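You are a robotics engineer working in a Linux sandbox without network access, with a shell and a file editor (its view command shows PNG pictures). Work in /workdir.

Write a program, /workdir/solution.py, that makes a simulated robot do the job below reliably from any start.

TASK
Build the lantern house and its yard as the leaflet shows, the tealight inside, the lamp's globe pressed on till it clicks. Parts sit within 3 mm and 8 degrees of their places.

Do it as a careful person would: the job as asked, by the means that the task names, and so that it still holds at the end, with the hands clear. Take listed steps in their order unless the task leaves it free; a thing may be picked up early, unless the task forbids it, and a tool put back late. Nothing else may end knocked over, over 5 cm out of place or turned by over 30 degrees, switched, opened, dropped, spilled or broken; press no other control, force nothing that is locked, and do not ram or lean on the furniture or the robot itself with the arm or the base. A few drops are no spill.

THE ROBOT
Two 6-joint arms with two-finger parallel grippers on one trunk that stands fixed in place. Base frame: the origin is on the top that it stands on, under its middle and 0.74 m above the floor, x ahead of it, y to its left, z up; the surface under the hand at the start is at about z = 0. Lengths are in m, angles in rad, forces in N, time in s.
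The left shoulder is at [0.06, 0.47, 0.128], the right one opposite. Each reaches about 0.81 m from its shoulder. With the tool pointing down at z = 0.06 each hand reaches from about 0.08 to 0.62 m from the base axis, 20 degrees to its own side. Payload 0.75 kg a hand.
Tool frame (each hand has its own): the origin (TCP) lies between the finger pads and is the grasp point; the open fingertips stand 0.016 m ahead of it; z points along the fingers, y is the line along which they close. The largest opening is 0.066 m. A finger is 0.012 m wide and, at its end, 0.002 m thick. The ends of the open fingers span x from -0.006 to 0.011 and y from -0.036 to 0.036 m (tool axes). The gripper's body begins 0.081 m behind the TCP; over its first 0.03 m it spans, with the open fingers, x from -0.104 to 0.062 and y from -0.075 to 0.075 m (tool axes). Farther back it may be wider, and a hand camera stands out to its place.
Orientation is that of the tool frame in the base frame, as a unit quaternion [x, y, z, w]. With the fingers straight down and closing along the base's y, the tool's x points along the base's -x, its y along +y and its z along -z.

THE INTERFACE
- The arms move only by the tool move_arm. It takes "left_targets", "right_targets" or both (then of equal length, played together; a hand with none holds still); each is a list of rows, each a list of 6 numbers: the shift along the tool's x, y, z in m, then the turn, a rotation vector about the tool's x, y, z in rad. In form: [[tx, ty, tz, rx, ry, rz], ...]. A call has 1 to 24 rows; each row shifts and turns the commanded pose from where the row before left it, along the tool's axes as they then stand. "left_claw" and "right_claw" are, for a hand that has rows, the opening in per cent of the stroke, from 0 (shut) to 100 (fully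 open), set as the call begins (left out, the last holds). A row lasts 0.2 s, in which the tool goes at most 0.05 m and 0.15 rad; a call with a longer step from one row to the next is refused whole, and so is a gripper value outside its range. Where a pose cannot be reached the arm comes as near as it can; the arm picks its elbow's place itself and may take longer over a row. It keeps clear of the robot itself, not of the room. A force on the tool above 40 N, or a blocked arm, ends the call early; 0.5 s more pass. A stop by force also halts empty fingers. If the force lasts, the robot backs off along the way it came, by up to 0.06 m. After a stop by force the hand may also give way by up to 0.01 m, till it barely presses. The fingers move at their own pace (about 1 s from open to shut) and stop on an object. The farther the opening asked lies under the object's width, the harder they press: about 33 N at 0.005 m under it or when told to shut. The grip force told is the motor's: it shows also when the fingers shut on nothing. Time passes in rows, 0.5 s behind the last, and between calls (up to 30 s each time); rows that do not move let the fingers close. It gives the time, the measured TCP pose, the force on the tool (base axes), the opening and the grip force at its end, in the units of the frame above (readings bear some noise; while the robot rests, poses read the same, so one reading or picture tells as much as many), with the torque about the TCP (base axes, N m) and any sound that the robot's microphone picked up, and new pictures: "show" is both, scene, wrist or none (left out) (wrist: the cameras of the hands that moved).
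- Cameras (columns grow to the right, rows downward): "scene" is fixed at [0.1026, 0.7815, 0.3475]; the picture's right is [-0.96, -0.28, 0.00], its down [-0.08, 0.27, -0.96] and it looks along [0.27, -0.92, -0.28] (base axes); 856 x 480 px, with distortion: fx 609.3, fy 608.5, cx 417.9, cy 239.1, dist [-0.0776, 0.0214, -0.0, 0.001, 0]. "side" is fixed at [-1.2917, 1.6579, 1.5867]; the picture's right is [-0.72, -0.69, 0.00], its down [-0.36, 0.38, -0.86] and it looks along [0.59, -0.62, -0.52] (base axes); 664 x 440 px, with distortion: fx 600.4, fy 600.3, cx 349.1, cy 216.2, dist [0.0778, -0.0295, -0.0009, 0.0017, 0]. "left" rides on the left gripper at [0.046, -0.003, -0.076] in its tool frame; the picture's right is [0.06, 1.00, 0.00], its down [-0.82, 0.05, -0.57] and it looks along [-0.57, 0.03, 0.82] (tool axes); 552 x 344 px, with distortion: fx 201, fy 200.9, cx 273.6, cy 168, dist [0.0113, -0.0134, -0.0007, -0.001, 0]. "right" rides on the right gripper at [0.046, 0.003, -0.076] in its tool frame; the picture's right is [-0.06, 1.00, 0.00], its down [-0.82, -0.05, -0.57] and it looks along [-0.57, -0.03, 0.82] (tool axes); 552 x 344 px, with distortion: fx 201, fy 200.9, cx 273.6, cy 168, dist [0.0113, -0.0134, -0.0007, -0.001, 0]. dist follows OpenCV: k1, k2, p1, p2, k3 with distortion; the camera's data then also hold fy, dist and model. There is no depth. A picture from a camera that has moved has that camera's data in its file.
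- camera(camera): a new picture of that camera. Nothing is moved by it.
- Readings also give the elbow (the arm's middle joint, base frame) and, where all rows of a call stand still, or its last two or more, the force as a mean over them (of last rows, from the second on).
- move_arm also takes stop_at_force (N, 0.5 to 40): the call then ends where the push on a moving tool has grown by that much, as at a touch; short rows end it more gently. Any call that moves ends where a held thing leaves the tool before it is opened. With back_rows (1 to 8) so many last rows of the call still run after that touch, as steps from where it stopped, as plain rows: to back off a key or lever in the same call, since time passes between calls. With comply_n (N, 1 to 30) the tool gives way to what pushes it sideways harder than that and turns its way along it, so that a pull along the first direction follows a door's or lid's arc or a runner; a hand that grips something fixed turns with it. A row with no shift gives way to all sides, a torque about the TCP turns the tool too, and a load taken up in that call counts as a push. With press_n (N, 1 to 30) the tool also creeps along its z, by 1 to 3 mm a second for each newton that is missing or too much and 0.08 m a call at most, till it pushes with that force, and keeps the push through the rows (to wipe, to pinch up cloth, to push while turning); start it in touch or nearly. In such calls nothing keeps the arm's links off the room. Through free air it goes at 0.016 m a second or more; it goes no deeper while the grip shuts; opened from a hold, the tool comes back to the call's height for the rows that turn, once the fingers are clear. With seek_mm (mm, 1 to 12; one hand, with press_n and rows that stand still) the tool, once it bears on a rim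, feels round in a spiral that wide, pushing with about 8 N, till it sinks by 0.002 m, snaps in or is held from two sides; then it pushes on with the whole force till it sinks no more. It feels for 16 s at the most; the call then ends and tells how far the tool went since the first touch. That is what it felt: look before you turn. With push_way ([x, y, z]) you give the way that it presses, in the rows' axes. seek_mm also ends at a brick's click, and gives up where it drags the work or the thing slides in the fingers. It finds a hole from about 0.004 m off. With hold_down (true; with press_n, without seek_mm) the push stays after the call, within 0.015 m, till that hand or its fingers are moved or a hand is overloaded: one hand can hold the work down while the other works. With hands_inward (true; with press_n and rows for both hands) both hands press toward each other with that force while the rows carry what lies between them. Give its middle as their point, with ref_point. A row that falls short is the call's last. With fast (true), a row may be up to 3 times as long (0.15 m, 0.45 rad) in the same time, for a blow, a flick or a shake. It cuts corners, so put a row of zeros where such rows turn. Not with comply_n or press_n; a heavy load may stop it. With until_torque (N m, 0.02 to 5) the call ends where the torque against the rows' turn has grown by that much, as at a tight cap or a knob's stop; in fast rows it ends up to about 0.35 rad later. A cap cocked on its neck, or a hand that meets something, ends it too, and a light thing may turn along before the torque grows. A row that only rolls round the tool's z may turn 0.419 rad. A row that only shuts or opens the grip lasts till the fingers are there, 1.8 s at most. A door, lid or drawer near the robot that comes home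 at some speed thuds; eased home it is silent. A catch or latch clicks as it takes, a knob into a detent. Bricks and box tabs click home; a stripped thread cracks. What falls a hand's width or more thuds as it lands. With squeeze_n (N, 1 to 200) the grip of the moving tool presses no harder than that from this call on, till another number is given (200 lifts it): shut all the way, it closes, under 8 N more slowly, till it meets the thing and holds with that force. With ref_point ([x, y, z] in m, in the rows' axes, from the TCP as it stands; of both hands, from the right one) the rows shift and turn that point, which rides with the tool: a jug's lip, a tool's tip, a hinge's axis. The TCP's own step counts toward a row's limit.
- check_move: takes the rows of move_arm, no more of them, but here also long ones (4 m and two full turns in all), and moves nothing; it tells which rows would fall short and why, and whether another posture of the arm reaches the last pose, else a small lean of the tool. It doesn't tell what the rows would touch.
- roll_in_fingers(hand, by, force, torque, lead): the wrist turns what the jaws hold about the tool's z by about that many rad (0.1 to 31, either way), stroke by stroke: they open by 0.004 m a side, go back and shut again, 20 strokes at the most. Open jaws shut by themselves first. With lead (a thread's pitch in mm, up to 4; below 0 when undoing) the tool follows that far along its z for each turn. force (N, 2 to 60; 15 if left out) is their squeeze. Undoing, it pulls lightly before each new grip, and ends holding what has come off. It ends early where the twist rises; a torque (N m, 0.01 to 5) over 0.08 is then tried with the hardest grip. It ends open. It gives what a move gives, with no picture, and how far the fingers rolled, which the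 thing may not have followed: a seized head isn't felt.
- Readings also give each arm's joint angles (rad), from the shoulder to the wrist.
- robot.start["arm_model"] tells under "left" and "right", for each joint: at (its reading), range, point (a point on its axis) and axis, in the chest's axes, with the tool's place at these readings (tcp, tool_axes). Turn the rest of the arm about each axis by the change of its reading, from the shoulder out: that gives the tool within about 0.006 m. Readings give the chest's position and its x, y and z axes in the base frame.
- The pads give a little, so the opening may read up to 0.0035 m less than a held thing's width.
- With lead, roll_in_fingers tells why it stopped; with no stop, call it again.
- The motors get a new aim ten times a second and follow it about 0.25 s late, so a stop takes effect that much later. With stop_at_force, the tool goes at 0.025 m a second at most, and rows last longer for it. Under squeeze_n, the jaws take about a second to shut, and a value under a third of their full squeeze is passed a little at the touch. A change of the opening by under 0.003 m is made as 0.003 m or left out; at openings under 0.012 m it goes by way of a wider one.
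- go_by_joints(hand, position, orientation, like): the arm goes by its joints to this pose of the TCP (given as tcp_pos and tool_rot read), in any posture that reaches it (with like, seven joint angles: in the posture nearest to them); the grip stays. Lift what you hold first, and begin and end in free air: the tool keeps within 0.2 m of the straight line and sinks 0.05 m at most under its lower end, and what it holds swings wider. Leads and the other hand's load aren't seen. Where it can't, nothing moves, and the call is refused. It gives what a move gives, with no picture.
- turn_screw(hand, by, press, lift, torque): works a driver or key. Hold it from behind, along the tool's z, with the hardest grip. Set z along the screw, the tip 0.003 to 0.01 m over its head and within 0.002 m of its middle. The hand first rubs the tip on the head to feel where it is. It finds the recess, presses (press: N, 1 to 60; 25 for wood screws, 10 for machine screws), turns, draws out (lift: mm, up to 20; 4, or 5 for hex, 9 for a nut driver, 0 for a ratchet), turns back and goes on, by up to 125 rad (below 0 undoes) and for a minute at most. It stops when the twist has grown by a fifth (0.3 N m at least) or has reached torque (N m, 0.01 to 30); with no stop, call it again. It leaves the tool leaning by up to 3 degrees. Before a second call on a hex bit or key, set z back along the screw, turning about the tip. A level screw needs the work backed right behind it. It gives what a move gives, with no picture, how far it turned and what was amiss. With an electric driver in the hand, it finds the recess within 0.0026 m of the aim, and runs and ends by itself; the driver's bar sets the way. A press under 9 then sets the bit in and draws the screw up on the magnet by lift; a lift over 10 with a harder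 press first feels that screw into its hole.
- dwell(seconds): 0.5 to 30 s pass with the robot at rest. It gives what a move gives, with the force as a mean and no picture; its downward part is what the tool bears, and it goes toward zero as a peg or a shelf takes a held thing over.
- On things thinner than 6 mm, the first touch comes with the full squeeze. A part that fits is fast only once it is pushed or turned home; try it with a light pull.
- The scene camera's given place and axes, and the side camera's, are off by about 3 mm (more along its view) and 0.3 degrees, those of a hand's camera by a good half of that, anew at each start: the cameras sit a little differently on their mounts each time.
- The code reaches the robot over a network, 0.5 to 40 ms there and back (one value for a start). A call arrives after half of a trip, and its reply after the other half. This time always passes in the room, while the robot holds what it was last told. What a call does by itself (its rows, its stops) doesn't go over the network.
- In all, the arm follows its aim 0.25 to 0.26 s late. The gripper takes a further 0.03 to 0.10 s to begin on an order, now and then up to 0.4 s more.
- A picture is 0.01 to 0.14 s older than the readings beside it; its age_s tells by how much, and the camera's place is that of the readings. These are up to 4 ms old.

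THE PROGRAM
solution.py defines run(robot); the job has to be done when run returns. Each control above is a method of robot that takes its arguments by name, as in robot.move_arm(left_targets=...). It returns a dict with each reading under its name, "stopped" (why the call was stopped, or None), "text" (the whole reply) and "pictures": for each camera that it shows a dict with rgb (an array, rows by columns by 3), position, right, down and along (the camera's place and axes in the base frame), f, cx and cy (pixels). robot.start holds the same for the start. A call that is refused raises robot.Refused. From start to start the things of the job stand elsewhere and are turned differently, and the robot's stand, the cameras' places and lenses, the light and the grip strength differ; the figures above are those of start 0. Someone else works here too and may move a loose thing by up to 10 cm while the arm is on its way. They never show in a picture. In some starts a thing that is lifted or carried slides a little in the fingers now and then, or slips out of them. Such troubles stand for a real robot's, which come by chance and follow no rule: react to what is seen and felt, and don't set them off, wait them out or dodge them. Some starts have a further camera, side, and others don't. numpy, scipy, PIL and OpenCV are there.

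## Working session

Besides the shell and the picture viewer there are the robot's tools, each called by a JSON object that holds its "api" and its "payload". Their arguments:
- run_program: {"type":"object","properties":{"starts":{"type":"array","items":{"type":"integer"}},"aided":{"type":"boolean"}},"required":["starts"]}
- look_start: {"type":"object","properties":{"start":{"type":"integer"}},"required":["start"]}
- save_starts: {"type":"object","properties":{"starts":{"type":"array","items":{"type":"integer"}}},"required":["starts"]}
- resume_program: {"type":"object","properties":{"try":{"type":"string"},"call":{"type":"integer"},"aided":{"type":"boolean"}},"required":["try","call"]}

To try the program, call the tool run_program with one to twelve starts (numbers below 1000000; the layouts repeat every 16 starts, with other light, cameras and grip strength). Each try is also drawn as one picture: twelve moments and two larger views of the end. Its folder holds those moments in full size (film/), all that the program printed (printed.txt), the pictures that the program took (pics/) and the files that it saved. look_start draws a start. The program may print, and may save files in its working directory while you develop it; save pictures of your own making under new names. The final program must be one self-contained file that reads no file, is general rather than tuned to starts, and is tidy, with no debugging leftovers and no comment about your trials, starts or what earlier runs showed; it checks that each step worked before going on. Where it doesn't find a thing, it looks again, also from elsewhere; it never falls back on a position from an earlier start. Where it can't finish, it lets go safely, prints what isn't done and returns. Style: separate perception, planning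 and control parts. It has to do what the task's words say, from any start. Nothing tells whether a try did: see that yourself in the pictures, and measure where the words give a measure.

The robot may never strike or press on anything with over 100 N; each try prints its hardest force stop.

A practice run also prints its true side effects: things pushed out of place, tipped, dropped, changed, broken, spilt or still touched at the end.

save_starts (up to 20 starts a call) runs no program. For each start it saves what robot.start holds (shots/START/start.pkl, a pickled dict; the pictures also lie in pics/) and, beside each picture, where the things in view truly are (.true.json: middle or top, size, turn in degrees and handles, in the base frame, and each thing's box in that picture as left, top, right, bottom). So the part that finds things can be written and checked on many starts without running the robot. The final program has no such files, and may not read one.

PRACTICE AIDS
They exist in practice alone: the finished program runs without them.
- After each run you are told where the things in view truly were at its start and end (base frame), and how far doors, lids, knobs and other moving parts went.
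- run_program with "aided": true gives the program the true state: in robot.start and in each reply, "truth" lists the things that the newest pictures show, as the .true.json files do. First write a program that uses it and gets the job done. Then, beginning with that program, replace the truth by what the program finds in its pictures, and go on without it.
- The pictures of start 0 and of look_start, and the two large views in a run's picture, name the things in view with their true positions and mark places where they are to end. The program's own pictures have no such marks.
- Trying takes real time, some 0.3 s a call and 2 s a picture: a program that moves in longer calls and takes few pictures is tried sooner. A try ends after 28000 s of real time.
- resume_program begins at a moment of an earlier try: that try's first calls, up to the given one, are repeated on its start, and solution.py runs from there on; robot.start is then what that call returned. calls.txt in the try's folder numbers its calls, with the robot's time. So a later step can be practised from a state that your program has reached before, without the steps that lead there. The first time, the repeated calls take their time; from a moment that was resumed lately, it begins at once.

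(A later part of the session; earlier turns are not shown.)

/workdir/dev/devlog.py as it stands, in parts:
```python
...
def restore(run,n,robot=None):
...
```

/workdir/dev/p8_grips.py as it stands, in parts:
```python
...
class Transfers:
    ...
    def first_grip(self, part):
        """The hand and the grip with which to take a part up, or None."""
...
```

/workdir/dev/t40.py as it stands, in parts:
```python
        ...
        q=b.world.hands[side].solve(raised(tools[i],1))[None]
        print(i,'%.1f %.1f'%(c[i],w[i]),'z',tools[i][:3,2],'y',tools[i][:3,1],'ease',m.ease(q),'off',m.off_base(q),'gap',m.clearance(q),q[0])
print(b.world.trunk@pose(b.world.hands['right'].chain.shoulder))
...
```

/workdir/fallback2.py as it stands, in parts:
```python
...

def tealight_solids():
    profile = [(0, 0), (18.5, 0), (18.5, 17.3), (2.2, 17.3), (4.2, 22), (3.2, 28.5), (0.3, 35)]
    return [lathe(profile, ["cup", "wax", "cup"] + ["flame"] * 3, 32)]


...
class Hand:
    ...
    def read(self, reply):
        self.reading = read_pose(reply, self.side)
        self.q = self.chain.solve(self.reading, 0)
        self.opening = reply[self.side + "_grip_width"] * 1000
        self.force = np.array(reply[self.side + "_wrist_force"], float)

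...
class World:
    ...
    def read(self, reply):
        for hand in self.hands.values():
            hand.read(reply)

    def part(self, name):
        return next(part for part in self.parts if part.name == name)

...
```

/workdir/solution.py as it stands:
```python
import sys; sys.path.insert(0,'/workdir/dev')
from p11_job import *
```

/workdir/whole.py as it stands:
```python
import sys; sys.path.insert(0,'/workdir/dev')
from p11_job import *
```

```bash
cd /workdir/dev; cat > t44.py <<'EOF'
from p11_job import *
import re,sys,time,p8_grips
for run in sys.argv[1:]:
    L=open(f'../runs/{run}/notes.txt').read().split('\n')
    for k,l in enumerate(L):
        m=re.match(r'\[(\d+)\] ===== (.*) \d+s',l)
        if m and m.group(2) not in('trouble','globe','tealight','chimney','roof'):
            b=restore(run,int(m.group(1))); part=b.world.part(m.group(2)); old=next(x for x in L[k:] if ' plan ' in x)
            out=[]; p8_grips.note=lambda *a: out.append(a); t=time.time()
            b.handler.transfers.first_grip(part); a=out[0]
            print('%-20s'%part.name,a[2],'%.1f %.1f'%(a[3],a[5]),a[6].round(),a[7].round(1),'|',re.sub(r' +',' ',old.split(part.name)[1])[:60],'%.0fs'%(time.time()-t))
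EOF
python3 t44.py 033_start126 033_start123
```

```text
wall 1               left 2.9 2.9 [ 0.  0. 56.] [ 0.7  0.  -0.7] |  left 2.92 direct 2.92 [ 0. 0. 56.] [ 0.71 0. -0.71] 0s
wall 2               left 5.0 5.0 [-8.  0. 52.] [ 0.8 -0.  -0.6] |  left 5.03 direct 5.03 [-8. 0. 52.] [ 0.79 -0. -0.61] 0s
wall 3               left 11.7 inf [-8.  0. 52.] [ 0.6 -0.  -0.8] |  left 11.60 direct inf [-8. 0. 52.] [ 0.61 -0. -0.79] 3s
wall 4               left 4.8 4.8 [ 8.  0. 52.] [ 0.8  0.  -0.6] |  left 4.80 direct 4.80 [ 8. 0. 52.] [ 0.79 0. -0.61] 0s
tabbed fir half 1    right 2.6 2.6 [ 0. -0. 39.] [-0.4  0.  -0.9] |  right 2.58 direct 2.58 [ 0. -0. 39.] [-0.38 0. -0.92] 0s
tabbed fir half 2    right 1.3 1.3 [ 0.  0. 39.] [-0.3  0.  -1. ] |  right 1.26 direct 1.26 [ 0. 0. 39.] [-0.26 0. -0.97] 0s
tabbed fir half 3    right 1.2 1.2 [ 0.  0. 39.] [ 0.1  0.  -1. ] |  right 1.20 direct 1.20 [ 0. 0. 39.] [ 0.13 0. -0.99] 0s
pointed fir half 1   right 3.7 3.7 [ 0.  0. 62.] [-0.7  0.  -0.7] |  right 3.73 direct 3.73 [ 0. 0. 62.] [-0.71 0. -0.71] 0s
pointed fir half 2   right 2.9 2.9 [ 0.  0. 62.] [-0.1  0.  -1. ] |  right 2.87 direct 2.87 [ 0. 0. 62.] [-0.13 0. -0.99] 0s
pointed fir half 3   right 2.8 2.8 [ 0.  0. 62.] [ 0.  0. -1.] |  right 2.76 direct 2.76 [ 0. 0. 62.] [ 0. 0. -1.] 0s
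fence 1              left 1.3 1.3 [ 0.  0. 30.] [-0.3  0.  -1. ] |  left 1.32 direct 1.32 [ 0. 0. 30.5] [-0.26 0. -0.97] 0s
fence 2              left 1.5 1.5 [ 0.  0. 30.] [-0.3  0.  -1. ] |  left 1.48 direct 1.48 [ 0. 0. 30.5] [-0.26 0. -0.97] 0s
fence 3              left 1.4 1.4 [ 0.  0. 30.] [ 0.  0. -1.] |  left 1.45 direct 1.45 [ 0. 0. 30.5] [ 0. 0. -1.] 0s
lamp post            right 1.5 1.5 [ 0. -0. 38.] [-0.4  0.3 -0.9] |  right 1.48 direct 1.48 [ 0. -0. 38.] [-0.43 0.25 -0.87] 0s
wall 1               left 1.6 1.6 [ 0.  0. 52.] [ 0.4 -0.  -0.9] |  left 1.59 direct 1.59 [ 0. 0. 52.] [ 0.38 0. -0.92] 0s
wall 2               left 1.6 1.6 [ 0.  0. 52.] [ 0.4  0.  -0.9] |  left 1.58 direct 1.58 [ 0. 0. 52.] [ 0.38 0. -0.92] 0s
wall 3               left 2.5 2.5 [ 8.  0. 52.] [ 0.6  0.  -0.8] |  left 2.51 direct 2.51 [ 8. 0. 52.] [ 0.61 0. -0.79] 1s
wall 4               left 1.3 1.3 [ 0.  0. 52.] [ 0.3  0.  -1. ] |  left 1.26 direct 1.26 [ 0. 0. 52.] [ 0.26 0. -0.97] 1s
tabbed fir half 1    left 2.1 2.1 [ 0.  0. 39.] [-0.7  0.  -0.7] |  left 2.12 direct 2.12 [ 0. 0. 39.] [-0.71 0. -0.71] 0s
tabbed fir half 2    right 1.3 1.3 [ 0. -0. 39.] [-0.1  0.  -1. ] |  right 1.29 direct 1.29 [ 0. -0. 39.] [-0.13 0. -0.99] 0s
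tabbed fir half 3    right 1.2 1.2 [ 0.  0. 39.] [ 0.1  0.  -1. ] |  right 1.22 direct 1.22 [ 0. 0. 39.] [ 0.13 0. -0.99] 0s
pointed fir half 1   right 10.9 inf [ 0.  0. 62.] [-0.4  0.  -0.9] |  right 10.70 direct inf [ 0. 0. 62.] [-0.38 0. -0.92] 8s
pointed fir half 2   right 3.0 3.0 [ 0.  0. 62.] [-0.1  0.  -1. ] |  right 2.96 direct 2.96 [ 0. 0. 62.] [-0.13 0. -0.99] 0s
pointed fir half 3   right 2.8 2.8 [ 0.  0. 62.] [-0.1  0.  -1. ] |  right 2.77 direct 2.77 [ 0. 0. 62.] [-0.13 0. -0.99] 0s
fence 1              left 1.1 1.1 [ 0.  0. 30.] [ 0.1  0.  -1. ] |  left 1.09 direct 1.09 [ 0. 0. 30.5] [ 0.13 0. -0.99] 0s
fence 2              left 1.2 1.2 [ 0.  0. 30.] [ 0.  0. -1.] |  left 1.25 direct 1.25 [ 0. 0. 30.5] [ 0. 0. -1.] 0s
fence 3              left 1.3 1.3 [ 0.  0. 30.] [ 0.1  0.  -1. ] |  left 1.25 direct 1.25 [ 0. 0. 30.5] [ 0.13 0. -0.99] 0s
lamp post            right 1.5 1.5 [-0.  0. 38.] [-0.2  0.1 -1. ] |  right 1.48 direct 1.48 [-0. 0. 38.] [-0.22 0.13 -0.97] 0s
```

```bash
cd /workdir; cp whole.py solution.py; rm -rf dev_old4; mkdir dev_old4; cp dev/p*.py dev_old4; du -sh runs; df -h . | tail -1
```

```text
8.4G	runs
/dev/vda        252G  9.9G   72G  13% /
```

{"api": "run_program", "payload": {"starts": [160,161,166,167,169,170,172,173,168,171,162,174]}}

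```text
start 160: the program ran to its end; ended at 1347 s after 621 calls; force stops 0; side effects: none; picture: runs/036_start160/film.png
truly, at the start (base frame, m): battery tealight middle [0.277, -0.23, 0.027], turned -68.0 degrees; door wall middle [0.264, 0.286, 0.041], turned -90.0 degrees; two window wall middle [0.332, 0.286, 0.041], turned -90.0 degrees; short wall middle [0.4, 0.286, 0.041], turned -90.0 degrees; short wall middle [0.468, 0.286, 0.041], turned -90.0 degrees; picket fence middle [0.264, 0.176, 0.031], turned -90.0 degrees; picket fence middle [0.332, 0.176, 0.031], turned -90.0 degrees; picket fence middle [0.4, 0.176, 0.031], turned -90.0 degrees; tabbed fir half middle [0.334, -0.249, 0.052], turned -90.0 degrees; pointed fir half middle [0.334, -0.354, 0.049], turned -90.0 degrees; tabbed fir half middle [0.402, -0.249, 0.052], turned -90.0 degrees; pointed fir half middle [0.402, -0.354, 0.049], turned -90.0 degrees; tabbed fir half middle [0.47, -0.249, 0.052], turned -90.0 degrees; pointed fir half middle [0.47, -0.354, 0.049], turned -90.0 degrees; lamp post middle [0.254, -0.294, 0.052], turned -90.0 degrees; snowy roof middle [0.129, -0.15, 0.033], turned 173.0 degrees
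truly, at the end (base frame, m): battery tealight middle [0.453, -0.034, 0.043], turned -9.0 degrees; door wall middle [0.422, -0.034, 0.057], turned 90.0 degrees; two window wall middle [0.486, -0.034, 0.057], turned 90.0 degrees; short wall middle [0.453, -0.074, 0.057], turned 180.0 degrees; short wall middle [0.454, 0.005, 0.057], turned 0.0 degrees; picket fence middle [0.351, 0.058, 0.035], turned -90.0 degrees; picket fence middle [0.351, 0.0, 0.035], turned 90.0 degrees; picket fence middle [0.398, 0.082, 0.035], turned 0.0 degrees; tabbed fir half middle [0.467, 0.061, 0.056], turned -90.0 degrees; pointed fir half middle [0.467, 0.061, 0.065], turned 0.0 degrees; tabbed fir half middle [0.466, -0.13, 0.056], turned 90.0 degrees; pointed fir half middle [0.466, -0.13, 0.065], turned -1.0 degrees; tabbed fir half middle [0.381, -0.129, 0.056], turned -90.0 degrees; pointed fir half middle [0.381, -0.13, 0.065], turned 180.0 degrees; lamp post middle [0.364, -0.066, 0.056], turned 55.0 degrees; snowy roof middle [0.454, -0.034, 0.115], turned -91.0 degrees
Setback: the roof does not seem to be where it was.
The lantern house and its yard are built.

start 161: the program ran to its end; ended at 1389 s after 627 calls; force stops 0; side effects: none; picture: runs/036_start161/film.png
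truly, at the start (base frame, m): battery tealight middle [0.225, -0.2, 0.027], turned -103.0 degrees; door wall middle [0.264, 0.286, 0.041], turned -90.0 degrees; two window wall middle [0.332, 0.286, 0.041], turned -90.0 degrees; short wall middle [0.4, 0.286, 0.041], turned -90.0 degrees; short wall middle [0.468, 0.286, 0.041], turned -90.0 degrees; picket fence middle [0.264, 0.176, 0.031], turned -90.0 degrees; picket fence middle [0.332, 0.176, 0.031], turned -90.0 degrees; picket fence middle [0.4, 0.176, 0.031], turned -90.0 degrees; tabbed fir half middle [0.334, -0.249, 0.052], turned -90.0 degrees; pointed fir half middle [0.334, -0.354, 0.049], turned -90.0 degrees; tabbed fir half middle [0.402, -0.249, 0.052], turned -90.0 degrees; pointed fir half middle [0.402, -0.354, 0.049], turned -90.0 degrees; tabbed fir half middle [0.47, -0.249, 0.052], turned -90.0 degrees; pointed fir half middle [0.47, -0.354, 0.049], turned -90.0 degrees; lamp post middle [0.254, -0.294, 0.052], turned -90.0 degrees; snowy roof middle [0.175, 0.017, 0.039], turned 160.0 degrees
truly, at the end (base frame, m): battery tealight middle [0.454, -0.034, 0.043], turned 167.0 degrees; door wall middle [0.423, -0.035, 0.057], turned 90.0 degrees; two window wall middle [0.487, -0.035, 0.057], turned 90.0 degrees; short wall middle [0.455, -0.074, 0.057], turned 180.0 degrees; short wall middle [0.455, 0.005, 0.057], turned 0.0 degrees; picket fence middle [0.353, 0.058, 0.035], turned -90.0 degrees; picket fence middle [0.353, 0.0, 0.035], turned 90.0 degrees; picket fence middle [0.399, 0.082, 0.035], turned 0.0 degrees; tabbed fir half middle [0.468, 0.061, 0.056], turned -90.0 degrees; pointed fir half middle [0.468, 0.061, 0.065], turned 0.0 degrees; tabbed fir half middle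 [0.467, -0.129, 0.056], turned 90.0 degrees; pointed fir half middle [0.467, -0.129, 0.065], turned 0.0 degrees; tabbed fir half middle [0.382, -0.129, 0.056], turned -90.0 degrees; pointed fir half middle [0.382, -0.129, 0.065], turned -179.0 degrees; lamp post middle [0.364, -0.066, 0.056], turned 46.0 degrees; snowy roof middle [0.455, -0.035, 0.115], turned -90.0 degrees
The lantern house and its yard are built.

start 166: the program ran to its end; ended at 1586 s after 708 calls; force stops 0; side effects: none; picture: runs/036_start166/film.png
truly, at the start (base frame, m): battery tealight middle [0.211, -0.22, 0.027], turned -66.0 degrees; door wall middle [0.264, 0.286, 0.041], turned -90.0 degrees; two window wall middle [0.332, 0.286, 0.041], turned -90.0 degrees; short wall middle [0.4, 0.286, 0.041], turned -90.0 degrees; short wall middle [0.468, 0.286, 0.041], turned -90.0 degrees; picket fence middle [0.264, 0.176, 0.031], turned -90.0 degrees; picket fence middle [0.332, 0.176, 0.031], turned -90.0 degrees; picket fence middle [0.4, 0.176, 0.031], turned -90.0 degrees; tabbed fir half middle [0.334, -0.249, 0.052], turned -90.0 degrees; pointed fir half middle [0.334, -0.354, 0.049], turned -90.0 degrees; tabbed fir half middle [0.402, -0.249, 0.052], turned -90.0 degrees; pointed fir half middle [0.402, -0.354, 0.049], turned -90.0 degrees; tabbed fir half middle [0.47, -0.249, 0.052], turned -90.0 degrees; pointed fir half middle [0.47, -0.354, 0.049], turned -90.0 degrees; lamp post middle [0.254, -0.294, 0.052], turned -90.0 degrees; snowy roof middle [0.185, -0.018, 0.04], turned 169.0 degrees
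truly, at the end (base frame, m): battery tealight middle [0.453, -0.034, 0.043], turned -26.0 degrees; door wall middle [0.422, -0.033, 0.057], turned 90.0 degrees; two window wall middle [0.486, -0.034, 0.057], turned 91.0 degrees; short wall middle [0.454, -0.073, 0.057], turned -180.0 degrees; short wall middle [0.454, 0.007, 0.057], turned -180.0 degrees; picket fence middle [0.351, 0.058, 0.035], turned -90.0 degrees; picket fence middle [0.352, 0.0, 0.035], turned 90.0 degrees; picket fence middle [0.398, 0.082, 0.035], turned 0.0 degrees; tabbed fir half middle [0.466, 0.062, 0.056], turned 90.0 degrees; pointed fir half middle [0.466, 0.062, 0.065], turned 0.0 degrees; tabbed fir half middle [0.467, -0.129, 0.056], turned 91.0 degrees; pointed fir half middle [0.467, -0.129, 0.065], turned 1.0 degrees; tabbed fir half middle [0.383, -0.129, 0.056], turned -90.0 degrees; pointed fir half middle [0.383, -0.128, 0.065], turned -180.0 degrees; lamp post middle [0.364, -0.066, 0.056], turned 46.0 degrees; snowy roof middle [0.455, -0.033, 0.115], turned -90.0 degrees
The lantern house and its yard are built.

start 167: the program ran to its end; ended at 1450 s after 671 calls; force stops 0; side effects: none; picture: runs/036_start167/film.png
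truly, at the start (base frame, m): battery tealight middle [0.276, -0.24, 0.027], turned -108.0 degrees; door wall middle [0.264, 0.286, 0.041], turned -90.0 degrees; two window wall middle [0.332, 0.286, 0.041], turned -90.0 degrees; short wall middle [0.4, 0.286, 0.041], turned -90.0 degrees; short wall middle [0.468, 0.286, 0.041], turned -90.0 degrees; picket fence middle [0.264, 0.176, 0.031], turned -90.0 degrees; picket fence middle [0.332, 0.176, 0.031], turned -90.0 degrees; picket fence middle [0.4, 0.176, 0.031], turned -90.0 degrees; tabbed fir half middle [0.335, -0.249, 0.052], turned -90.0 degrees; pointed fir half middle [0.334, -0.354, 0.049], turned -90.0 degrees; tabbed fir half middle [0.403, -0.249, 0.052], turned -90.0 degrees; pointed fir half middle [0.402, -0.354, 0.049], turned -90.0 degrees; tabbed fir half middle [0.471, -0.249, 0.052], turned -90.0 degrees; pointed fir half middle [0.47, -0.354, 0.049], turned -90.0 degrees; lamp post middle [0.254, -0.294, 0.052], turned -90.0 degrees; snowy roof middle [0.223, -0.017, 0.042], turned -86.0 degrees
truly, at the end (base frame, m): battery tealight middle [0.454, -0.034, 0.043], turned -42.0 degrees; door wall middle [0.422, -0.034, 0.057], turned 90.0 degrees; two window wall middle [0.486, -0.034, 0.057], turned 90.0 degrees; short wall middle [0.455, -0.074, 0.057], turned -180.0 degrees; short wall middle [0.454, 0.006, 0.057], turned 0.0 degrees; picket fence middle [0.352, 0.058, 0.035], turned -90.0 degrees; picket fence middle [0.352, 0.0, 0.035], turned 89.0 degrees; picket fence middle [0.398, 0.082, 0.035], turned 0.0 degrees; tabbed fir half middle [0.467, 0.061, 0.056], turned 90.0 degrees; pointed fir half middle [0.467, 0.061, 0.065], turned 0.0 degrees; tabbed fir half middle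 [0.467, -0.129, 0.056], turned 90.0 degrees; pointed fir half middle [0.468, -0.129, 0.065], turned 0.0 degrees; tabbed fir half middle [0.382, -0.129, 0.056], turned -90.0 degrees; pointed fir half middle [0.382, -0.129, 0.065], turned 180.0 degrees; lamp post middle [0.365, -0.066, 0.056], turned 61.0 degrees; snowy roof middle [0.454, -0.034, 0.115], turned -90.0 degrees
The lantern house and its yard are built.

start 169: the program ran to its end; ended at 1516 s after 675 calls; force stops 0; side effects: none; picture: runs/036_start169/film.png
truly, at the start (base frame, m): battery tealight middle [0.268, -0.219, 0.027], turned -77.0 degrees; door wall middle [0.264, 0.286, 0.041], turned -90.0 degrees; two window wall middle [0.332, 0.286, 0.041], turned -90.0 degrees; short wall middle [0.4, 0.286, 0.041], turned -90.0 degrees; short wall middle [0.468, 0.286, 0.041], turned -90.0 degrees; picket fence middle [0.264, 0.176, 0.031], turned -90.0 degrees; picket fence middle [0.332, 0.176, 0.031], turned -90.0 degrees; picket fence middle [0.4, 0.176, 0.031], turned -90.0 degrees; tabbed fir half middle [0.335, -0.249, 0.052], turned -90.0 degrees; pointed fir half middle [0.334, -0.354, 0.049], turned -90.0 degrees; tabbed fir half middle [0.403, -0.249, 0.052], turned -90.0 degrees; pointed fir half middle [0.402, -0.354, 0.049], turned -90.0 degrees; tabbed fir half middle [0.471, -0.249, 0.052], turned -90.0 degrees; pointed fir half middle [0.47, -0.354, 0.049], turned -90.0 degrees; lamp post middle [0.254, -0.294, 0.052], turned -90.0 degrees; snowy roof middle [0.241, 0.016, 0.042], turned -17.0 degrees
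truly, at the end (base frame, m): battery tealight middle [0.454, -0.034, 0.043], turned 45.0 degrees; door wall middle [0.423, -0.035, 0.057], turned 90.0 degrees; two window wall middle [0.486, -0.034, 0.057], turned 90.0 degrees; short wall middle [0.454, -0.074, 0.057], turned -180.0 degrees; short wall middle [0.454, 0.006, 0.057], turned 180.0 degrees; picket fence middle [0.352, 0.058, 0.035], turned -90.0 degrees; picket fence middle [0.352, -0.001, 0.035], turned 90.0 degrees; picket fence middle [0.398, 0.082, 0.035], turned 0.0 degrees; tabbed fir half middle [0.468, 0.061, 0.056], turned -90.0 degrees; pointed fir half middle [0.467, 0.061, 0.065], turned 0.0 degrees; tabbed fir half middle [0.467, -0.129, 0.056], turned -90.0 degrees; pointed fir half middle [0.468, -0.13, 0.065], turned -1.0 degrees; tabbed fir half middle [0.383, -0.129, 0.056], turned -90.0 degrees; pointed fir half middle [0.382, -0.13, 0.065], turned -180.0 degrees; lamp post middle [0.364, -0.066, 0.056], turned 60.0 degrees; snowy roof middle [0.454, -0.035, 0.115], turned -90.0 degrees
Setback: the tealight has slid too far in the fingers.
Setback: the tealight was not seen in the fingers.
The lantern house and its yard are built.

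start 170: the program ran to its end; ended at 1744 s after 778 calls; force stops 0; side effects: none; picture: runs/036_start170/film.png
truly, at the start (base frame, m): battery tealight middle [0.217, -0.206, 0.027], turned -117.0 degrees; door wall middle [0.264, 0.286, 0.041], turned -90.0 degrees; two window wall middle [0.332, 0.286, 0.041], turned -90.0 degrees; short wall middle [0.4, 0.286, 0.041], turned -90.0 degrees; short wall middle [0.468, 0.286, 0.041], turned -90.0 degrees; picket fence middle [0.264, 0.176, 0.031], turned -90.0 degrees; picket fence middle [0.332, 0.176, 0.031], turned -90.0 degrees; picket fence middle [0.4, 0.176, 0.031], turned -90.0 degrees; tabbed fir half middle [0.334, -0.249, 0.052], turned -90.0 degrees; pointed fir half middle [0.334, -0.354, 0.049], turned -90.0 degrees; tabbed fir half middle [0.402, -0.249, 0.052], turned -90.0 degrees; pointed fir half middle [0.402, -0.354, 0.049], turned -90.0 degrees; tabbed fir half middle [0.47, -0.249, 0.052], turned -90.0 degrees; pointed fir half middle [0.47, -0.354, 0.049], turned -90.0 degrees; lamp post middle [0.254, -0.294, 0.052], turned -90.0 degrees; snowy roof middle [0.192, 0.07, 0.041], turned -29.0 degrees
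truly, at the end (base frame, m): battery tealight middle [0.455, -0.035, 0.043], turned 148.0 degrees; door wall middle [0.423, -0.034, 0.057], turned 90.0 degrees; two window wall middle [0.486, -0.035, 0.057], turned 90.0 degrees; short wall middle [0.455, -0.074, 0.057], turned 180.0 degrees; short wall middle [0.454, 0.005, 0.057], turned 0.0 degrees; picket fence middle [0.353, 0.057, 0.035], turned -90.0 degrees; picket fence middle [0.353, -0.001, 0.035], turned 90.0 degrees; picket fence middle [0.399, 0.081, 0.035], turned 0.0 degrees; tabbed fir half middle [0.468, 0.061, 0.056], turned -90.0 degrees; pointed fir half middle [0.468, 0.061, 0.065], turned 0.0 degrees; tabbed fir half middle [0.468, -0.13, 0.056], turned 90.0 degrees; pointed fir half middle [0.468, -0.13, 0.065], turned 0.0 degrees; tabbed fir half middle [0.383, -0.129, 0.056], turned -90.0 degrees; pointed fir half middle [0.383, -0.129, 0.065], turned 180.0 degrees; lamp post middle [0.365, -0.067, 0.056], turned 44.0 degrees; snowy roof middle [0.455, -0.034, 0.115], turned -90.0 degrees
Setback: the wall 4 does not seem to be where it was.
Setback: the pointed fir half 1 does not seem to be where it was.
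The lantern house and its yard are built.

start 172: the program ran to its end; ended at 1281 s after 609 calls; force stops 0; side effects: none; picture: runs/036_start172/film.png
truly, at the start (base frame, m): battery tealight middle [0.28, -0.177, 0.027], turned -26.0 degrees; door wall middle [0.264, 0.286, 0.041], turned -90.0 degrees; two window wall middle [0.332, 0.286, 0.041], turned -90.0 degrees; short wall middle [0.4, 0.286, 0.041], turned -90.0 degrees; short wall middle [0.468, 0.286, 0.041], turned -90.0 degrees; picket fence middle [0.264, 0.176, 0.031], turned -90.0 degrees; picket fence middle [0.332, 0.176, 0.031], turned -90.0 degrees; picket fence middle [0.4, 0.176, 0.031], turned -90.0 degrees; tabbed fir half middle [0.334, -0.249, 0.052], turned -90.0 degrees; pointed fir half middle [0.334, -0.354, 0.049], turned -90.0 degrees; tabbed fir half middle [0.402, -0.249, 0.052], turned -90.0 degrees; pointed fir half middle [0.402, -0.354, 0.049], turned -90.0 degrees; tabbed fir half middle [0.47, -0.249, 0.052], turned -90.0 degrees; pointed fir half middle [0.47, -0.354, 0.049], turned -90.0 degrees; lamp post middle [0.254, -0.294, 0.052], turned -90.0 degrees; snowy roof middle [0.166, -0.108, 0.038], turned 179.0 degrees
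truly, at the end (base frame, m): battery tealight middle [0.454, -0.033, 0.043], turned 131.0 degrees; door wall middle [0.422, -0.034, 0.057], turned 90.0 degrees; two window wall middle [0.486, -0.034, 0.057], turned 90.0 degrees; short wall middle [0.454, -0.073, 0.057], turned -180.0 degrees; short wall middle [0.455, 0.006, 0.057], turned 0.0 degrees; picket fence middle [0.352, 0.058, 0.035], turned -90.0 degrees; picket fence middle [0.352, 0.0, 0.035], turned -90.0 degrees; picket fence middle [0.398, 0.082, 0.035], turned 0.0 degrees; tabbed fir half middle [0.467, 0.062, 0.056], turned -90.0 degrees; pointed fir half middle [0.467, 0.062, 0.065], turned 0.0 degrees; tabbed fir half middle [0.467, -0.128, 0.056], turned 90.0 degrees; pointed fir half middle [0.467, -0.129, 0.065], turned 0.0 degrees; tabbed fir half middle [0.382, -0.128, 0.056], turned -90.0 degrees; pointed fir half middle [0.382, -0.129, 0.065], turned -179.0 degrees; lamp post middle [0.364, -0.066, 0.056], turned 46.0 degrees; snowy roof middle [0.455, -0.033, 0.115], turned -90.0 degrees
The lantern house and its yard are built.

start 173: the program ran to its end; ended at 1420 s after 669 calls; force stops 0; side effects: none; picture: runs/036_start173/film.png
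truly, at the start (base frame, m): battery tealight middle [0.27, -0.189, 0.027], turned 152.0 degrees; door wall middle [0.264, 0.286, 0.041], turned -90.0 degrees; two window wall middle [0.332, 0.286, 0.041], turned -90.0 degrees; short wall middle [0.4, 0.286, 0.041], turned -90.0 degrees; short wall middle [0.468, 0.286, 0.041], turned -90.0 degrees; picket fence middle [0.264, 0.176, 0.031], turned -90.0 degrees; picket fence middle [0.332, 0.176, 0.031], turned -90.0 degrees; picket fence middle [0.4, 0.176, 0.031], turned -90.0 degrees; tabbed fir half middle [0.334, -0.249, 0.052], turned -90.0 degrees; pointed fir half middle [0.334, -0.354, 0.049], turned -90.0 degrees; tabbed fir half middle [0.402, -0.249, 0.052], turned -90.0 degrees; pointed fir half middle [0.402, -0.354, 0.049], turned -90.0 degrees; tabbed fir half middle [0.47, -0.249, 0.052], turned -90.0 degrees; pointed fir half middle [0.47, -0.354, 0.049], turned -90.0 degrees; lamp post middle [0.254, -0.294, 0.052], turned -90.0 degrees; snowy roof middle [0.175, -0.065, 0.039], turned -137.0 degrees
truly, at the end (base frame, m): battery tealight middle [0.455, -0.033, 0.043], turned -55.0 degrees; door wall middle [0.422, -0.034, 0.057], turned 90.0 degrees; two window wall middle [0.486, -0.033, 0.057], turned 90.0 degrees; short wall middle [0.454, -0.074, 0.057], turned -180.0 degrees; short wall middle [0.454, 0.007, 0.057], turned 0.0 degrees; picket fence middle [0.352, 0.058, 0.035], turned -90.0 degrees; picket fence middle [0.352, 0.0, 0.035], turned 90.0 degrees; picket fence middle [0.399, 0.082, 0.035], turned 0.0 degrees; tabbed fir half middle [0.467, 0.062, 0.056], turned -90.0 degrees; pointed fir half middle [0.467, 0.061, 0.065], turned 0.0 degrees; tabbed fir half middle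 [0.467, -0.128, 0.056], turned -90.0 degrees; pointed fir half middle [0.467, -0.128, 0.065], turned 0.0 degrees; tabbed fir half middle [0.382, -0.129, 0.056], turned -90.0 degrees; pointed fir half middle [0.382, -0.129, 0.065], turned 180.0 degrees; lamp post middle [0.364, -0.066, 0.056], turned 49.0 degrees; snowy roof middle [0.453, -0.034, 0.115], turned -90.0 degrees
The lantern house and its yard are built.

start 168: the program ran to its end; ended at 1611 s after 724 calls; force stops 0; side effects: none; picture: runs/036_start168/film.png
truly, at the start (base frame, m): battery tealight middle [0.225, -0.197, 0.027], turned 50.0 degrees; door wall middle [0.264, 0.286, 0.041], turned -90.0 degrees; two window wall middle [0.332, 0.286, 0.041], turned -90.0 degrees; short wall middle [0.4, 0.286, 0.041], turned -90.0 degrees; short wall middle [0.468, 0.286, 0.041], turned -90.0 degrees; picket fence middle [0.264, 0.176, 0.031], turned -90.0 degrees; picket fence middle [0.332, 0.176, 0.031], turned -90.0 degrees; picket fence middle [0.4, 0.176, 0.031], turned -90.0 degrees; tabbed fir half middle [0.335, -0.249, 0.052], turned -90.0 degrees; pointed fir half middle [0.334, -0.354, 0.049], turned -90.0 degrees; tabbed fir half middle [0.403, -0.249, 0.052], turned -90.0 degrees; pointed fir half middle [0.402, -0.354, 0.049], turned -90.0 degrees; tabbed fir half middle [0.471, -0.249, 0.052], turned -90.0 degrees; pointed fir half middle [0.47, -0.354, 0.049], turned -90.0 degrees; lamp post middle [0.254, -0.294, 0.052], turned -90.0 degrees; snowy roof middle [0.25, 0.042, 0.042], turned 47.0 degrees
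truly, at the end (base frame, m): battery tealight middle [0.454, -0.033, 0.043], turned -154.0 degrees; door wall middle [0.422, -0.034, 0.057], turned 91.0 degrees; two window wall middle [0.486, -0.034, 0.057], turned 90.0 degrees; short wall middle [0.454, -0.074, 0.057], turned -180.0 degrees; short wall middle [0.455, 0.007, 0.057], turned -180.0 degrees; picket fence middle [0.352, 0.058, 0.035], turned -89.0 degrees; picket fence middle [0.352, 0.0, 0.035], turned 91.0 degrees; picket fence middle [0.398, 0.082, 0.035], turned 0.0 degrees; tabbed fir half middle [0.467, 0.061, 0.056], turned -90.0 degrees; pointed fir half middle [0.467, 0.061, 0.065], turned 0.0 degrees; tabbed fir half middle [0.468, -0.129, 0.056], turned -89.0 degrees; pointed fir half middle [0.468, -0.129, 0.065], turned 1.0 degrees; tabbed fir half middle [0.383, -0.129, 0.056], turned -90.0 degrees; pointed fir half middle [0.383, -0.129, 0.065], turned -180.0 degrees; lamp post middle [0.365, -0.066, 0.056], turned 120.0 degrees; snowy roof middle [0.455, -0.034, 0.115], turned -90.0 degrees
The lantern house and its yard are built.

start 171: the program ran to its end; ended at 1534 s after 707 calls; force stops 0; side effects: none; picture: runs/036_start171/film.png
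truly, at the start (base frame, m): battery tealight middle [0.139, -0.189, 0.024], turned -63.0 degrees; door wall middle [0.214, 0.336, 0.041], turned -90.0 degrees; two window wall middle [0.282, 0.336, 0.041], turned -90.0 degrees; short wall middle [0.35, 0.336, 0.041], turned -90.0 degrees; short wall middle [0.418, 0.336, 0.041], turned -90.0 degrees; picket fence middle [0.214, 0.226, 0.031], turned -90.0 degrees; picket fence middle [0.282, 0.226, 0.031], turned -90.0 degrees; picket fence middle [0.35, 0.226, 0.031], turned -90.0 degrees; tabbed fir half middle [0.284, -0.199, 0.052], turned -90.0 degrees; pointed fir half middle [0.284, -0.304, 0.049], turned -90.0 degrees; tabbed fir half middle [0.352, -0.199, 0.052], turned -90.0 degrees; pointed fir half middle [0.352, -0.304, 0.049], turned -90.0 degrees; tabbed fir half middle [0.42, -0.199, 0.052], turned -90.0 degrees; pointed fir half middle [0.42, -0.304, 0.049], turned -90.0 degrees; lamp post middle [0.204, -0.244, 0.052], turned -90.0 degrees; snowy roof middle [0.197, 0.022, 0.042], turned 93.0 degrees
truly, at the end (base frame, m): battery tealight middle [0.405, 0.016, 0.043], turned -142.0 degrees; door wall middle [0.372, 0.016, 0.057], turned 90.0 degrees; two window wall middle [0.436, 0.016, 0.057], turned 90.0 degrees; short wall middle [0.404, -0.024, 0.057], turned 180.0 degrees; short wall middle [0.405, 0.056, 0.057], turned 180.0 degrees; picket fence middle [0.303, 0.108, 0.035], turned -90.0 degrees; picket fence middle [0.303, 0.05, 0.035], turned -90.0 degrees; picket fence middle [0.349, 0.133, 0.035], turned -180.0 degrees; tabbed fir half middle [0.417, 0.111, 0.056], turned -90.0 degrees; pointed fir half middle [0.417, 0.111, 0.065], turned 180.0 degrees; tabbed fir half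 middle [0.417, -0.079, 0.056], turned 90.0 degrees; pointed fir half middle [0.417, -0.079, 0.065], turned -1.0 degrees; tabbed fir half middle [0.332, -0.078, 0.056], turned -89.0 degrees; pointed fir half middle [0.332, -0.078, 0.065], turned 1.0 degrees; lamp post middle [0.315, -0.016, 0.056], turned 45.0 degrees; snowy roof middle [0.405, 0.017, 0.115], turned -90.0 degrees
The lantern house and its yard are built.

start 162: the program ran to its end; ended at 1963 s after 858 calls; force stops 0; side effects: none; picture: runs/036_start162/film.png
truly, at the start (base frame, m): battery tealight middle [0.12, -0.183, 0.018], turned 74.0 degrees; door wall middle [0.264, 0.286, 0.041], turned -90.0 degrees; two window wall middle [0.332, 0.286, 0.041], turned -90.0 degrees; short wall middle [0.4, 0.286, 0.041], turned -90.0 degrees; short wall middle [0.468, 0.286, 0.041], turned -90.0 degrees; picket fence middle [0.264, 0.176, 0.031], turned -90.0 degrees; picket fence middle [0.332, 0.176, 0.031], turned -90.0 degrees; picket fence middle [0.4, 0.176, 0.031], turned -90.0 degrees; tabbed fir half middle [0.335, -0.249, 0.052], turned -90.0 degrees; pointed fir half middle [0.334, -0.354, 0.049], turned -90.0 degrees; tabbed fir half middle [0.403, -0.249, 0.052], turned -90.0 degrees; pointed fir half middle [0.402, -0.354, 0.049], turned -90.0 degrees; tabbed fir half middle [0.471, -0.249, 0.052], turned -90.0 degrees; pointed fir half middle [0.47, -0.354, 0.049], turned -90.0 degrees; lamp post middle [0.254, -0.294, 0.052], turned -90.0 degrees; snowy roof middle [0.257, -0.028, 0.042], turned 70.0 degrees
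truly, at the end (base frame, m): battery tealight middle [0.453, -0.033, 0.043], turned -47.0 degrees; door wall middle [0.422, -0.034, 0.057], turned 90.0 degrees; two window wall middle [0.486, -0.034, 0.057], turned 90.0 degrees; short wall middle [0.454, -0.073, 0.057], turned 180.0 degrees; short wall middle [0.454, 0.006, 0.057], turned 0.0 degrees; picket fence middle [0.352, 0.059, 0.035], turned -90.0 degrees; picket fence middle [0.351, 0.001, 0.035], turned 90.0 degrees; picket fence middle [0.398, 0.083, 0.035], turned 0.0 degrees; tabbed fir half middle [0.467, 0.062, 0.056], turned 90.0 degrees; pointed fir half middle [0.467, 0.061, 0.065], turned 0.0 degrees; tabbed fir half middle [0.467, -0.128, 0.056], turned 90.0 degrees; pointed fir half middle [0.467, -0.128, 0.065], turned 0.0 degrees; tabbed fir half middle [0.382, -0.128, 0.056], turned -90.0 degrees; pointed fir half middle [0.382, -0.128, 0.065], turned -180.0 degrees; lamp post middle [0.364, -0.065, 0.056], turned 57.0 degrees; snowy roof middle [0.453, -0.034, 0.115], turned -90.0 degrees
Setback: the tealight did not go in.
The lantern house and its yard are built.

start 174: the program ran to its end; ended at 2702 s after 949 calls; force stops 0; side effects: none; picture: runs/036_start174/film.png
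truly, at the start (base frame, m): battery tealight middle [0.189, -0.287, 0.023], turned 85.0 degrees; door wall middle [0.264, 0.236, 0.041], turned -90.0 degrees; two window wall middle [0.332, 0.236, 0.041], turned -90.0 degrees; short wall middle [0.4, 0.236, 0.041], turned -90.0 degrees; short wall middle [0.468, 0.236, 0.041], turned -90.0 degrees; picket fence middle [0.264, 0.126, 0.031], turned -90.0 degrees; picket fence middle [0.332, 0.126, 0.031], turned -90.0 degrees; picket fence middle [0.4, 0.126, 0.031], turned -90.0 degrees; tabbed fir half middle [0.334, -0.299, 0.052], turned -90.0 degrees; pointed fir half middle [0.334, -0.404, 0.049], turned -90.0 degrees; tabbed fir half middle [0.402, -0.299, 0.052], turned -90.0 degrees; pointed fir half middle [0.402, -0.404, 0.049], turned -90.0 degrees; tabbed fir half middle [0.47, -0.299, 0.052], turned -90.0 degrees; pointed fir half middle [0.47, -0.404, 0.049], turned -90.0 degrees; lamp post middle [0.254, -0.344, 0.052], turned -90.0 degrees; snowy roof middle [0.167, 0.002, 0.038], turned 58.0 degrees
truly, at the end (base frame, m): battery tealight middle [0.189, -0.287, 0.023], turned 85.0 degrees; door wall middle [0.264, 0.236, 0.041], turned -90.0 degrees; two window wall middle [0.332, 0.236, 0.041], turned -90.0 degrees; short wall middle [0.4, 0.236, 0.041], turned -90.0 degrees; short wall middle [0.468, 0.236, 0.041], turned -90.0 degrees; picket fence middle [0.264, 0.126, 0.031], turned -90.0 degrees; picket fence middle [0.332, 0.126, 0.031], turned -90.0 degrees; picket fence middle [0.4, 0.126, 0.031], turned -90.0 degrees; tabbed fir half middle [0.334, -0.299, 0.052], turned -90.0 degrees; pointed fir half middle [0.334, -0.404, 0.049], turned -90.0 degrees; tabbed fir half middle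 [0.402, -0.299, 0.052], turned -90.0 degrees; pointed fir half middle [0.402, -0.404, 0.049], turned -90.0 degrees; tabbed fir half middle [0.47, -0.299, 0.052], turned -90.0 degrees; pointed fir half middle [0.47, -0.404, 0.049], turned -90.0 degrees; lamp post middle [0.254, -0.344, 0.052], turned -90.0 degrees; snowy roof middle [0.167, 0.002, 0.038], turned 58.0 degrees
back: no grip on the tabbed fir half 1 is in reach.
Setback: no grip on the tabbed fir half 1 is in reach.
Setback: no grip on the tabbed fir half 1 is in reach.
Setback: the tabbed fir half 1 was not found.
Setback: no grip on the tabbed fir half 1 is in reach.
Setback: no grip on the tabbed fir half 2 is in reach.
Setback: no grip on the tabbed fir half 2 is in reach.
Setback: no grip on the tabbed fir half 2 is in reach.
Setback: no grip on the tabbed fir half 2 is in reach.
Setback: no grip on the tabbed fir half 2 is in reach.
Setback: no grip on the tabbed fir half 2 is in reach.
Setback: no grip on the tabbed fir half 2 is in reach.
Setback: the tabbed fir half 3 was not found.
Setback: no grip on the tabbed fir half 3 is in reach.
Setback: no grip on the tabbed fir half 3 is in reach.
Setback: no grip on the tabbed fir half 3 is in reach.
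Setback: the tabbed fir half 3 was not found.
Setback: no grip on the tabbed fir half 3 is in reach.
Setback: the tabbed fir half 3 was not found.
Setback: no grip on the fence 1 is in reach.
Setback: no grip on the fence 1 is in reach.
Setback: no grip on the fence 1 is in reach.
Setback: no grip on the fence 1 is in reach.
Setback: no grip on the fence 1 is in reach.
Setback: no grip on the fence 1 is in reach.
Setback: no grip on the fence 1 is in reach.
Setback: no grip on the fence 2 is in reach.
Setback: no grip on the fence 2 is in reach.
Setback: no grip on the fence 2 is in reach.
Setback: no grip on the fence 2 is in reach.
Setback: no grip on the fence 2 is in reach.
Setback: no grip on the fence 2 is in reach.
Setback: the fence 2 was not found.
Setback: no grip on the fence 3 is in reach.
Setback: no grip on the fence 3 is in reach.
Setback: no grip on the fence 3 is in reach.
Setback: no grip on the fence 3 is in reach.
Setback: no grip on the fence 3 is in reach.
Setback: no grip on the fence 3 is in reach.
Setback: no grip on the fence 3 is in reach.
Setback: no grip on the lamp post is in reach.
Setback: no grip on the lamp post is in reach.
Setback: no grip on the lamp post is in reach.
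Setback: no grip on the lamp post is in reach.
Setback: no grip on the lamp post is in reach.
Setback: no grip on the lamp post is in reach.
Setback: no grip on the lamp post is in reach.
Not done: tealight, wall 1, wall 2, wall 3, wall 4, tabbed fir half 1, tabbed fir half 2, tabbed fir half 3, pointed fir half 1, pointed fir half 2, pointed fir half 3, fence 1, fence 2, fence 3, lamp post, globe, roof, chimney.
```

```bash
cd /workdir; ls; ls runs | tail -15; cat nt.sh; wc -l dev/p*.py; head -c 6000 runs/036_start174/notes.txt
```

```text
dev
dev_old1
dev_old2
dev_old3
dev_old4
fallback1.py
fallback2.py
nt.sh
pics
runs
shots
solution.py
start0
v
whole.py
035_start149
035_start153
035_start156
036_start160
036_start161
036_start162
036_start166
036_start167
036_start168
036_start169
036_start170
036_start171
036_start172
036_start173
036_start174
#!/bin/bash
# nt.sh run from to [pattern to drop]
awk -v a=${2:-0} -v b=${3:-99999} '{n=substr($1,2,length($1)-2)+0; if(n>=a&&n<=b) print}' /workdir/runs/$1*/notes.txt | sed 's/np.float64//g; s/array//g; s/ sd \[.*//; s/\(\.[0-9][0-9]\)[0-9]\+/\1/g; s/  */ /g' | grep -vE "${4:-zzzz}" | cut -c1-200
   198 dev/p10_scout.py
   348 dev/p11_job.py
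   264 dev/p1_geometry.py
   127 dev/p2_models.py
   247 dev/p3_vision.py
   156 dev/p4_kinematics.py
   276 dev/p5_world.py
   247 dev/p6_finding.py
   278 dev/p7_planning.py
   313 dev/p8_grips.py
   154 dev/p9_control.py
    17 dev/plot.py
  2625 total
[1] TROUBLE no clear way back for the left arm 
[1] ===== trouble 35s
[2] TROUBLE no clear way back for the left arm 
[2] ===== trouble 41s
[3] TROUBLE no clear way back for the left arm 
[3] ===== trouble 47s
[3] TROUBLE no clear way back for the left arm 
[3] ===== trouble 97s
[4] TROUBLE no clear way back for the left arm 
[4] ===== trouble 112s
[5] TROUBLE no clear way back for the left arm 
[5] ===== trouble 115s
[5] ===== tealight 115s
[5] TROUBLE no clear way back for the left arm 
[5] ===== trouble 118s
[6] TROUBLE no clear way back for the left arm 
[6] ===== trouble 122s
[7] TROUBLE no clear way back for the left arm 
[7] ===== trouble 126s
[8] TROUBLE no clear way back for the left arm 
[8] ===== trouble 129s
[9] TROUBLE no clear way back for the left arm 
[9] ===== trouble 133s
[9] TROUBLE no clear way back for the left arm 
[9] ===== trouble 135s
[10] TROUBLE no clear way back for the left arm 
[10] ===== trouble 139s
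[11] left hand out of reach, approached as far as the arm can: row 2 (row 2: joint 5 at its end (1 is at the shoulder); short by 0.007 m and 0.0 rad)
[11] TROUBLE the left arm was stopped: out of reach 
[11] ===== trouble 141s
[12] left hand out of reach, approached as far as the arm can: row 1 (row 1: joint 5 at its end (1 is at the shoulder); short by 0.005 m and 0.017 rad)
[12] TROUBLE the left arm was stopped: out of reach 
[12] ===== trouble 142s
[13] left hand out of reach, approached as far as the arm can: row 1 (row 1: joint 5 at its end (1 is at the shoulder); short by 0.006 m and 0.017 rad)
[13] TROUBLE the left arm was stopped: out of reach 
[13] ===== trouble 142s
[14] left hand out of reach, approached as far as the arm can: row 1 (row 1: joint 5 at its end (1 is at the shoulder); short by 0.006 m and 0.017 rad)
[14] TROUBLE the left arm was stopped: out of reach 
[14] ===== trouble 143s
[14] ===== wall 1 143s
[14] ===== wall 2 143s
[14] ===== wall 3 143s
[14] ===== wall 4 143s
[14] ===== tabbed fir half 1 143s
[14] plan tabbed fir half 1 left inf direct inf [ 0.  0. 39.] [ 0.  0. -1.]
[14] TROUBLE no grip on the tabbed fir half 1 is in reach 
[14] ===== trouble 145s
[15] left hand out of reach, approached as far as the arm can: row 1 (row 1: joint 5 at its end (1 is at the shoulder); short by 0.006 m and 0.017 rad)
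[15] TROUBLE the left arm was stopped: out of reach 
[15] ===== trouble 146s
[16] left hand out of reach, approached as far as the arm can: row 1 (row 1: joint 5 at its end (1 is at the shoulder); short by 0.006 m and 0.017 rad)
[16] TROUBLE the left arm was stopped: out of reach 
[16] ===== trouble 147s
[17] left hand out of reach, approached as far as the arm can: row 1 (row 1: joint 5 at its end (1 is at the shoulder); short by 0.006 m and 0.017 rad)
[17] TROUBLE the left arm was stopped: out of reach 
[17] ===== trouble 148s
[18] left hand out of reach, approached as far as the arm can: row 1 (row 1: joint 5 at its end (1 is at the shoulder); short by 0.006 m and 0.017 rad)
[18] TROUBLE the left arm was stopped: out of reach 
[18] ===== trouble 149s
[19] left hand out of reach, approached as far as the arm can: row 1 (row 1: joint 5 at its end (1 is at the shoulder); short by 0.006 m and 0.017 rad)
[19] TROUBLE the left arm was stopped: out of reach 
[19] ===== trouble 150s
[20] left hand out of reach, approached as far as the arm can: row 1 (row 1: joint 5 at its end (1 is at the shoulder); short by 0.006 m and 0.017 rad)
[20] TROUBLE the left arm was stopped: out of reach 
[20] ===== trouble 151s
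[21] left hand out of reach, approached as far as the arm can: row 1 (row 1: joint 5 at its end (1 is at the shoulder); short by 0.006 m and 0.017 rad)
[21] TROUBLE the left arm was stopped: out of reach 
[21] ===== trouble 152s
[22] left hand out of reach, approached as far as the arm can: row 1 (row 1: joint 5 at its end (1 is at the shoulder); short by 0.005 m and 0.017 rad)
[22] TROUBLE the left arm was stopped: out of reach 
[22] ===== trouble 153s
[22] ===== tabbed fir half 2 153s
[22] plan tabbed fir half 2 left inf direct inf [ 0.  0. 39.] [ 0.  0. -1.]
[22] TROUBLE no grip on the tabbed fir half 2 is in reach 
[22] ===== trouble 154s
[23] left hand out of reach, approached as far as the arm can: row 1 (row 1: joint 5 at its end (1 is at the shoulder); short by 0.006 m and 0.017 rad)
[23] TROUBLE the left arm was stopped: out of reach 
[23] ===== trouble 155s
[24] left hand out of reach, approached as far as the arm can: row 1 (row 1: joint 5 at its end (1 is at the shoulder); short by 0.006 m and 0.017 rad)
[24] TROUBLE the left arm was stopped: out of reach 
[24] ===== trouble 157s
[25] left hand out of reach, approached as far as the arm can: row 1 (row 1: joint 5 at its end (1 is at the shoulder); short by 0.006 m and 0.017 rad)
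[25] TROUBLE the left arm was stopped: out of reach 
[25] ===== trouble 158s
[26] left hand out of reach, approached as far as the arm can: row 1 (row 1: joint 5 at its end (1 is at the shoulder); short by 0.006 m and 0.017 rad)
[26] TROUBLE the left arm was stopped: out of reach 
[26] ===== trouble 159s
[27] left hand out of reach, approached as far as the arm can: row 1 (row 1: joint 5 at its end (1 is at the shoulder); short by 0.005 m and 0.017 rad)
[27] TROUBLE the left arm was stopped: out of reach 
[27] ===== trouble 160s
[28] left hand out of reach, approached as far as the arm can: row 1 (row 1: joint 5 at its end (1 is at the shoulder); short by 0.006 m and 0.017 rad)
[28] TROUBLE the left arm was stopped: out of reach 
[28] ===== trouble 160s
[29] left hand out of reach, approached as far as the arm can: row 1 (row 1: joint 5 at its end (1 is at the shoulder); short by 0.006 m and 0.017 rad)
[29] TROUBLE the left arm was stopped: out of reach 
[29] ===== trouble 161s
[30] left hand out of reach, approached as far as the arm can: row 1 (row 1: joint 5 at its end (1 is at the shoulder); short by 0.005 m and 0.017 rad)
[30] TROUBLE the left arm was stopped: out of reach 
[30] ===== trouble 162s
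```

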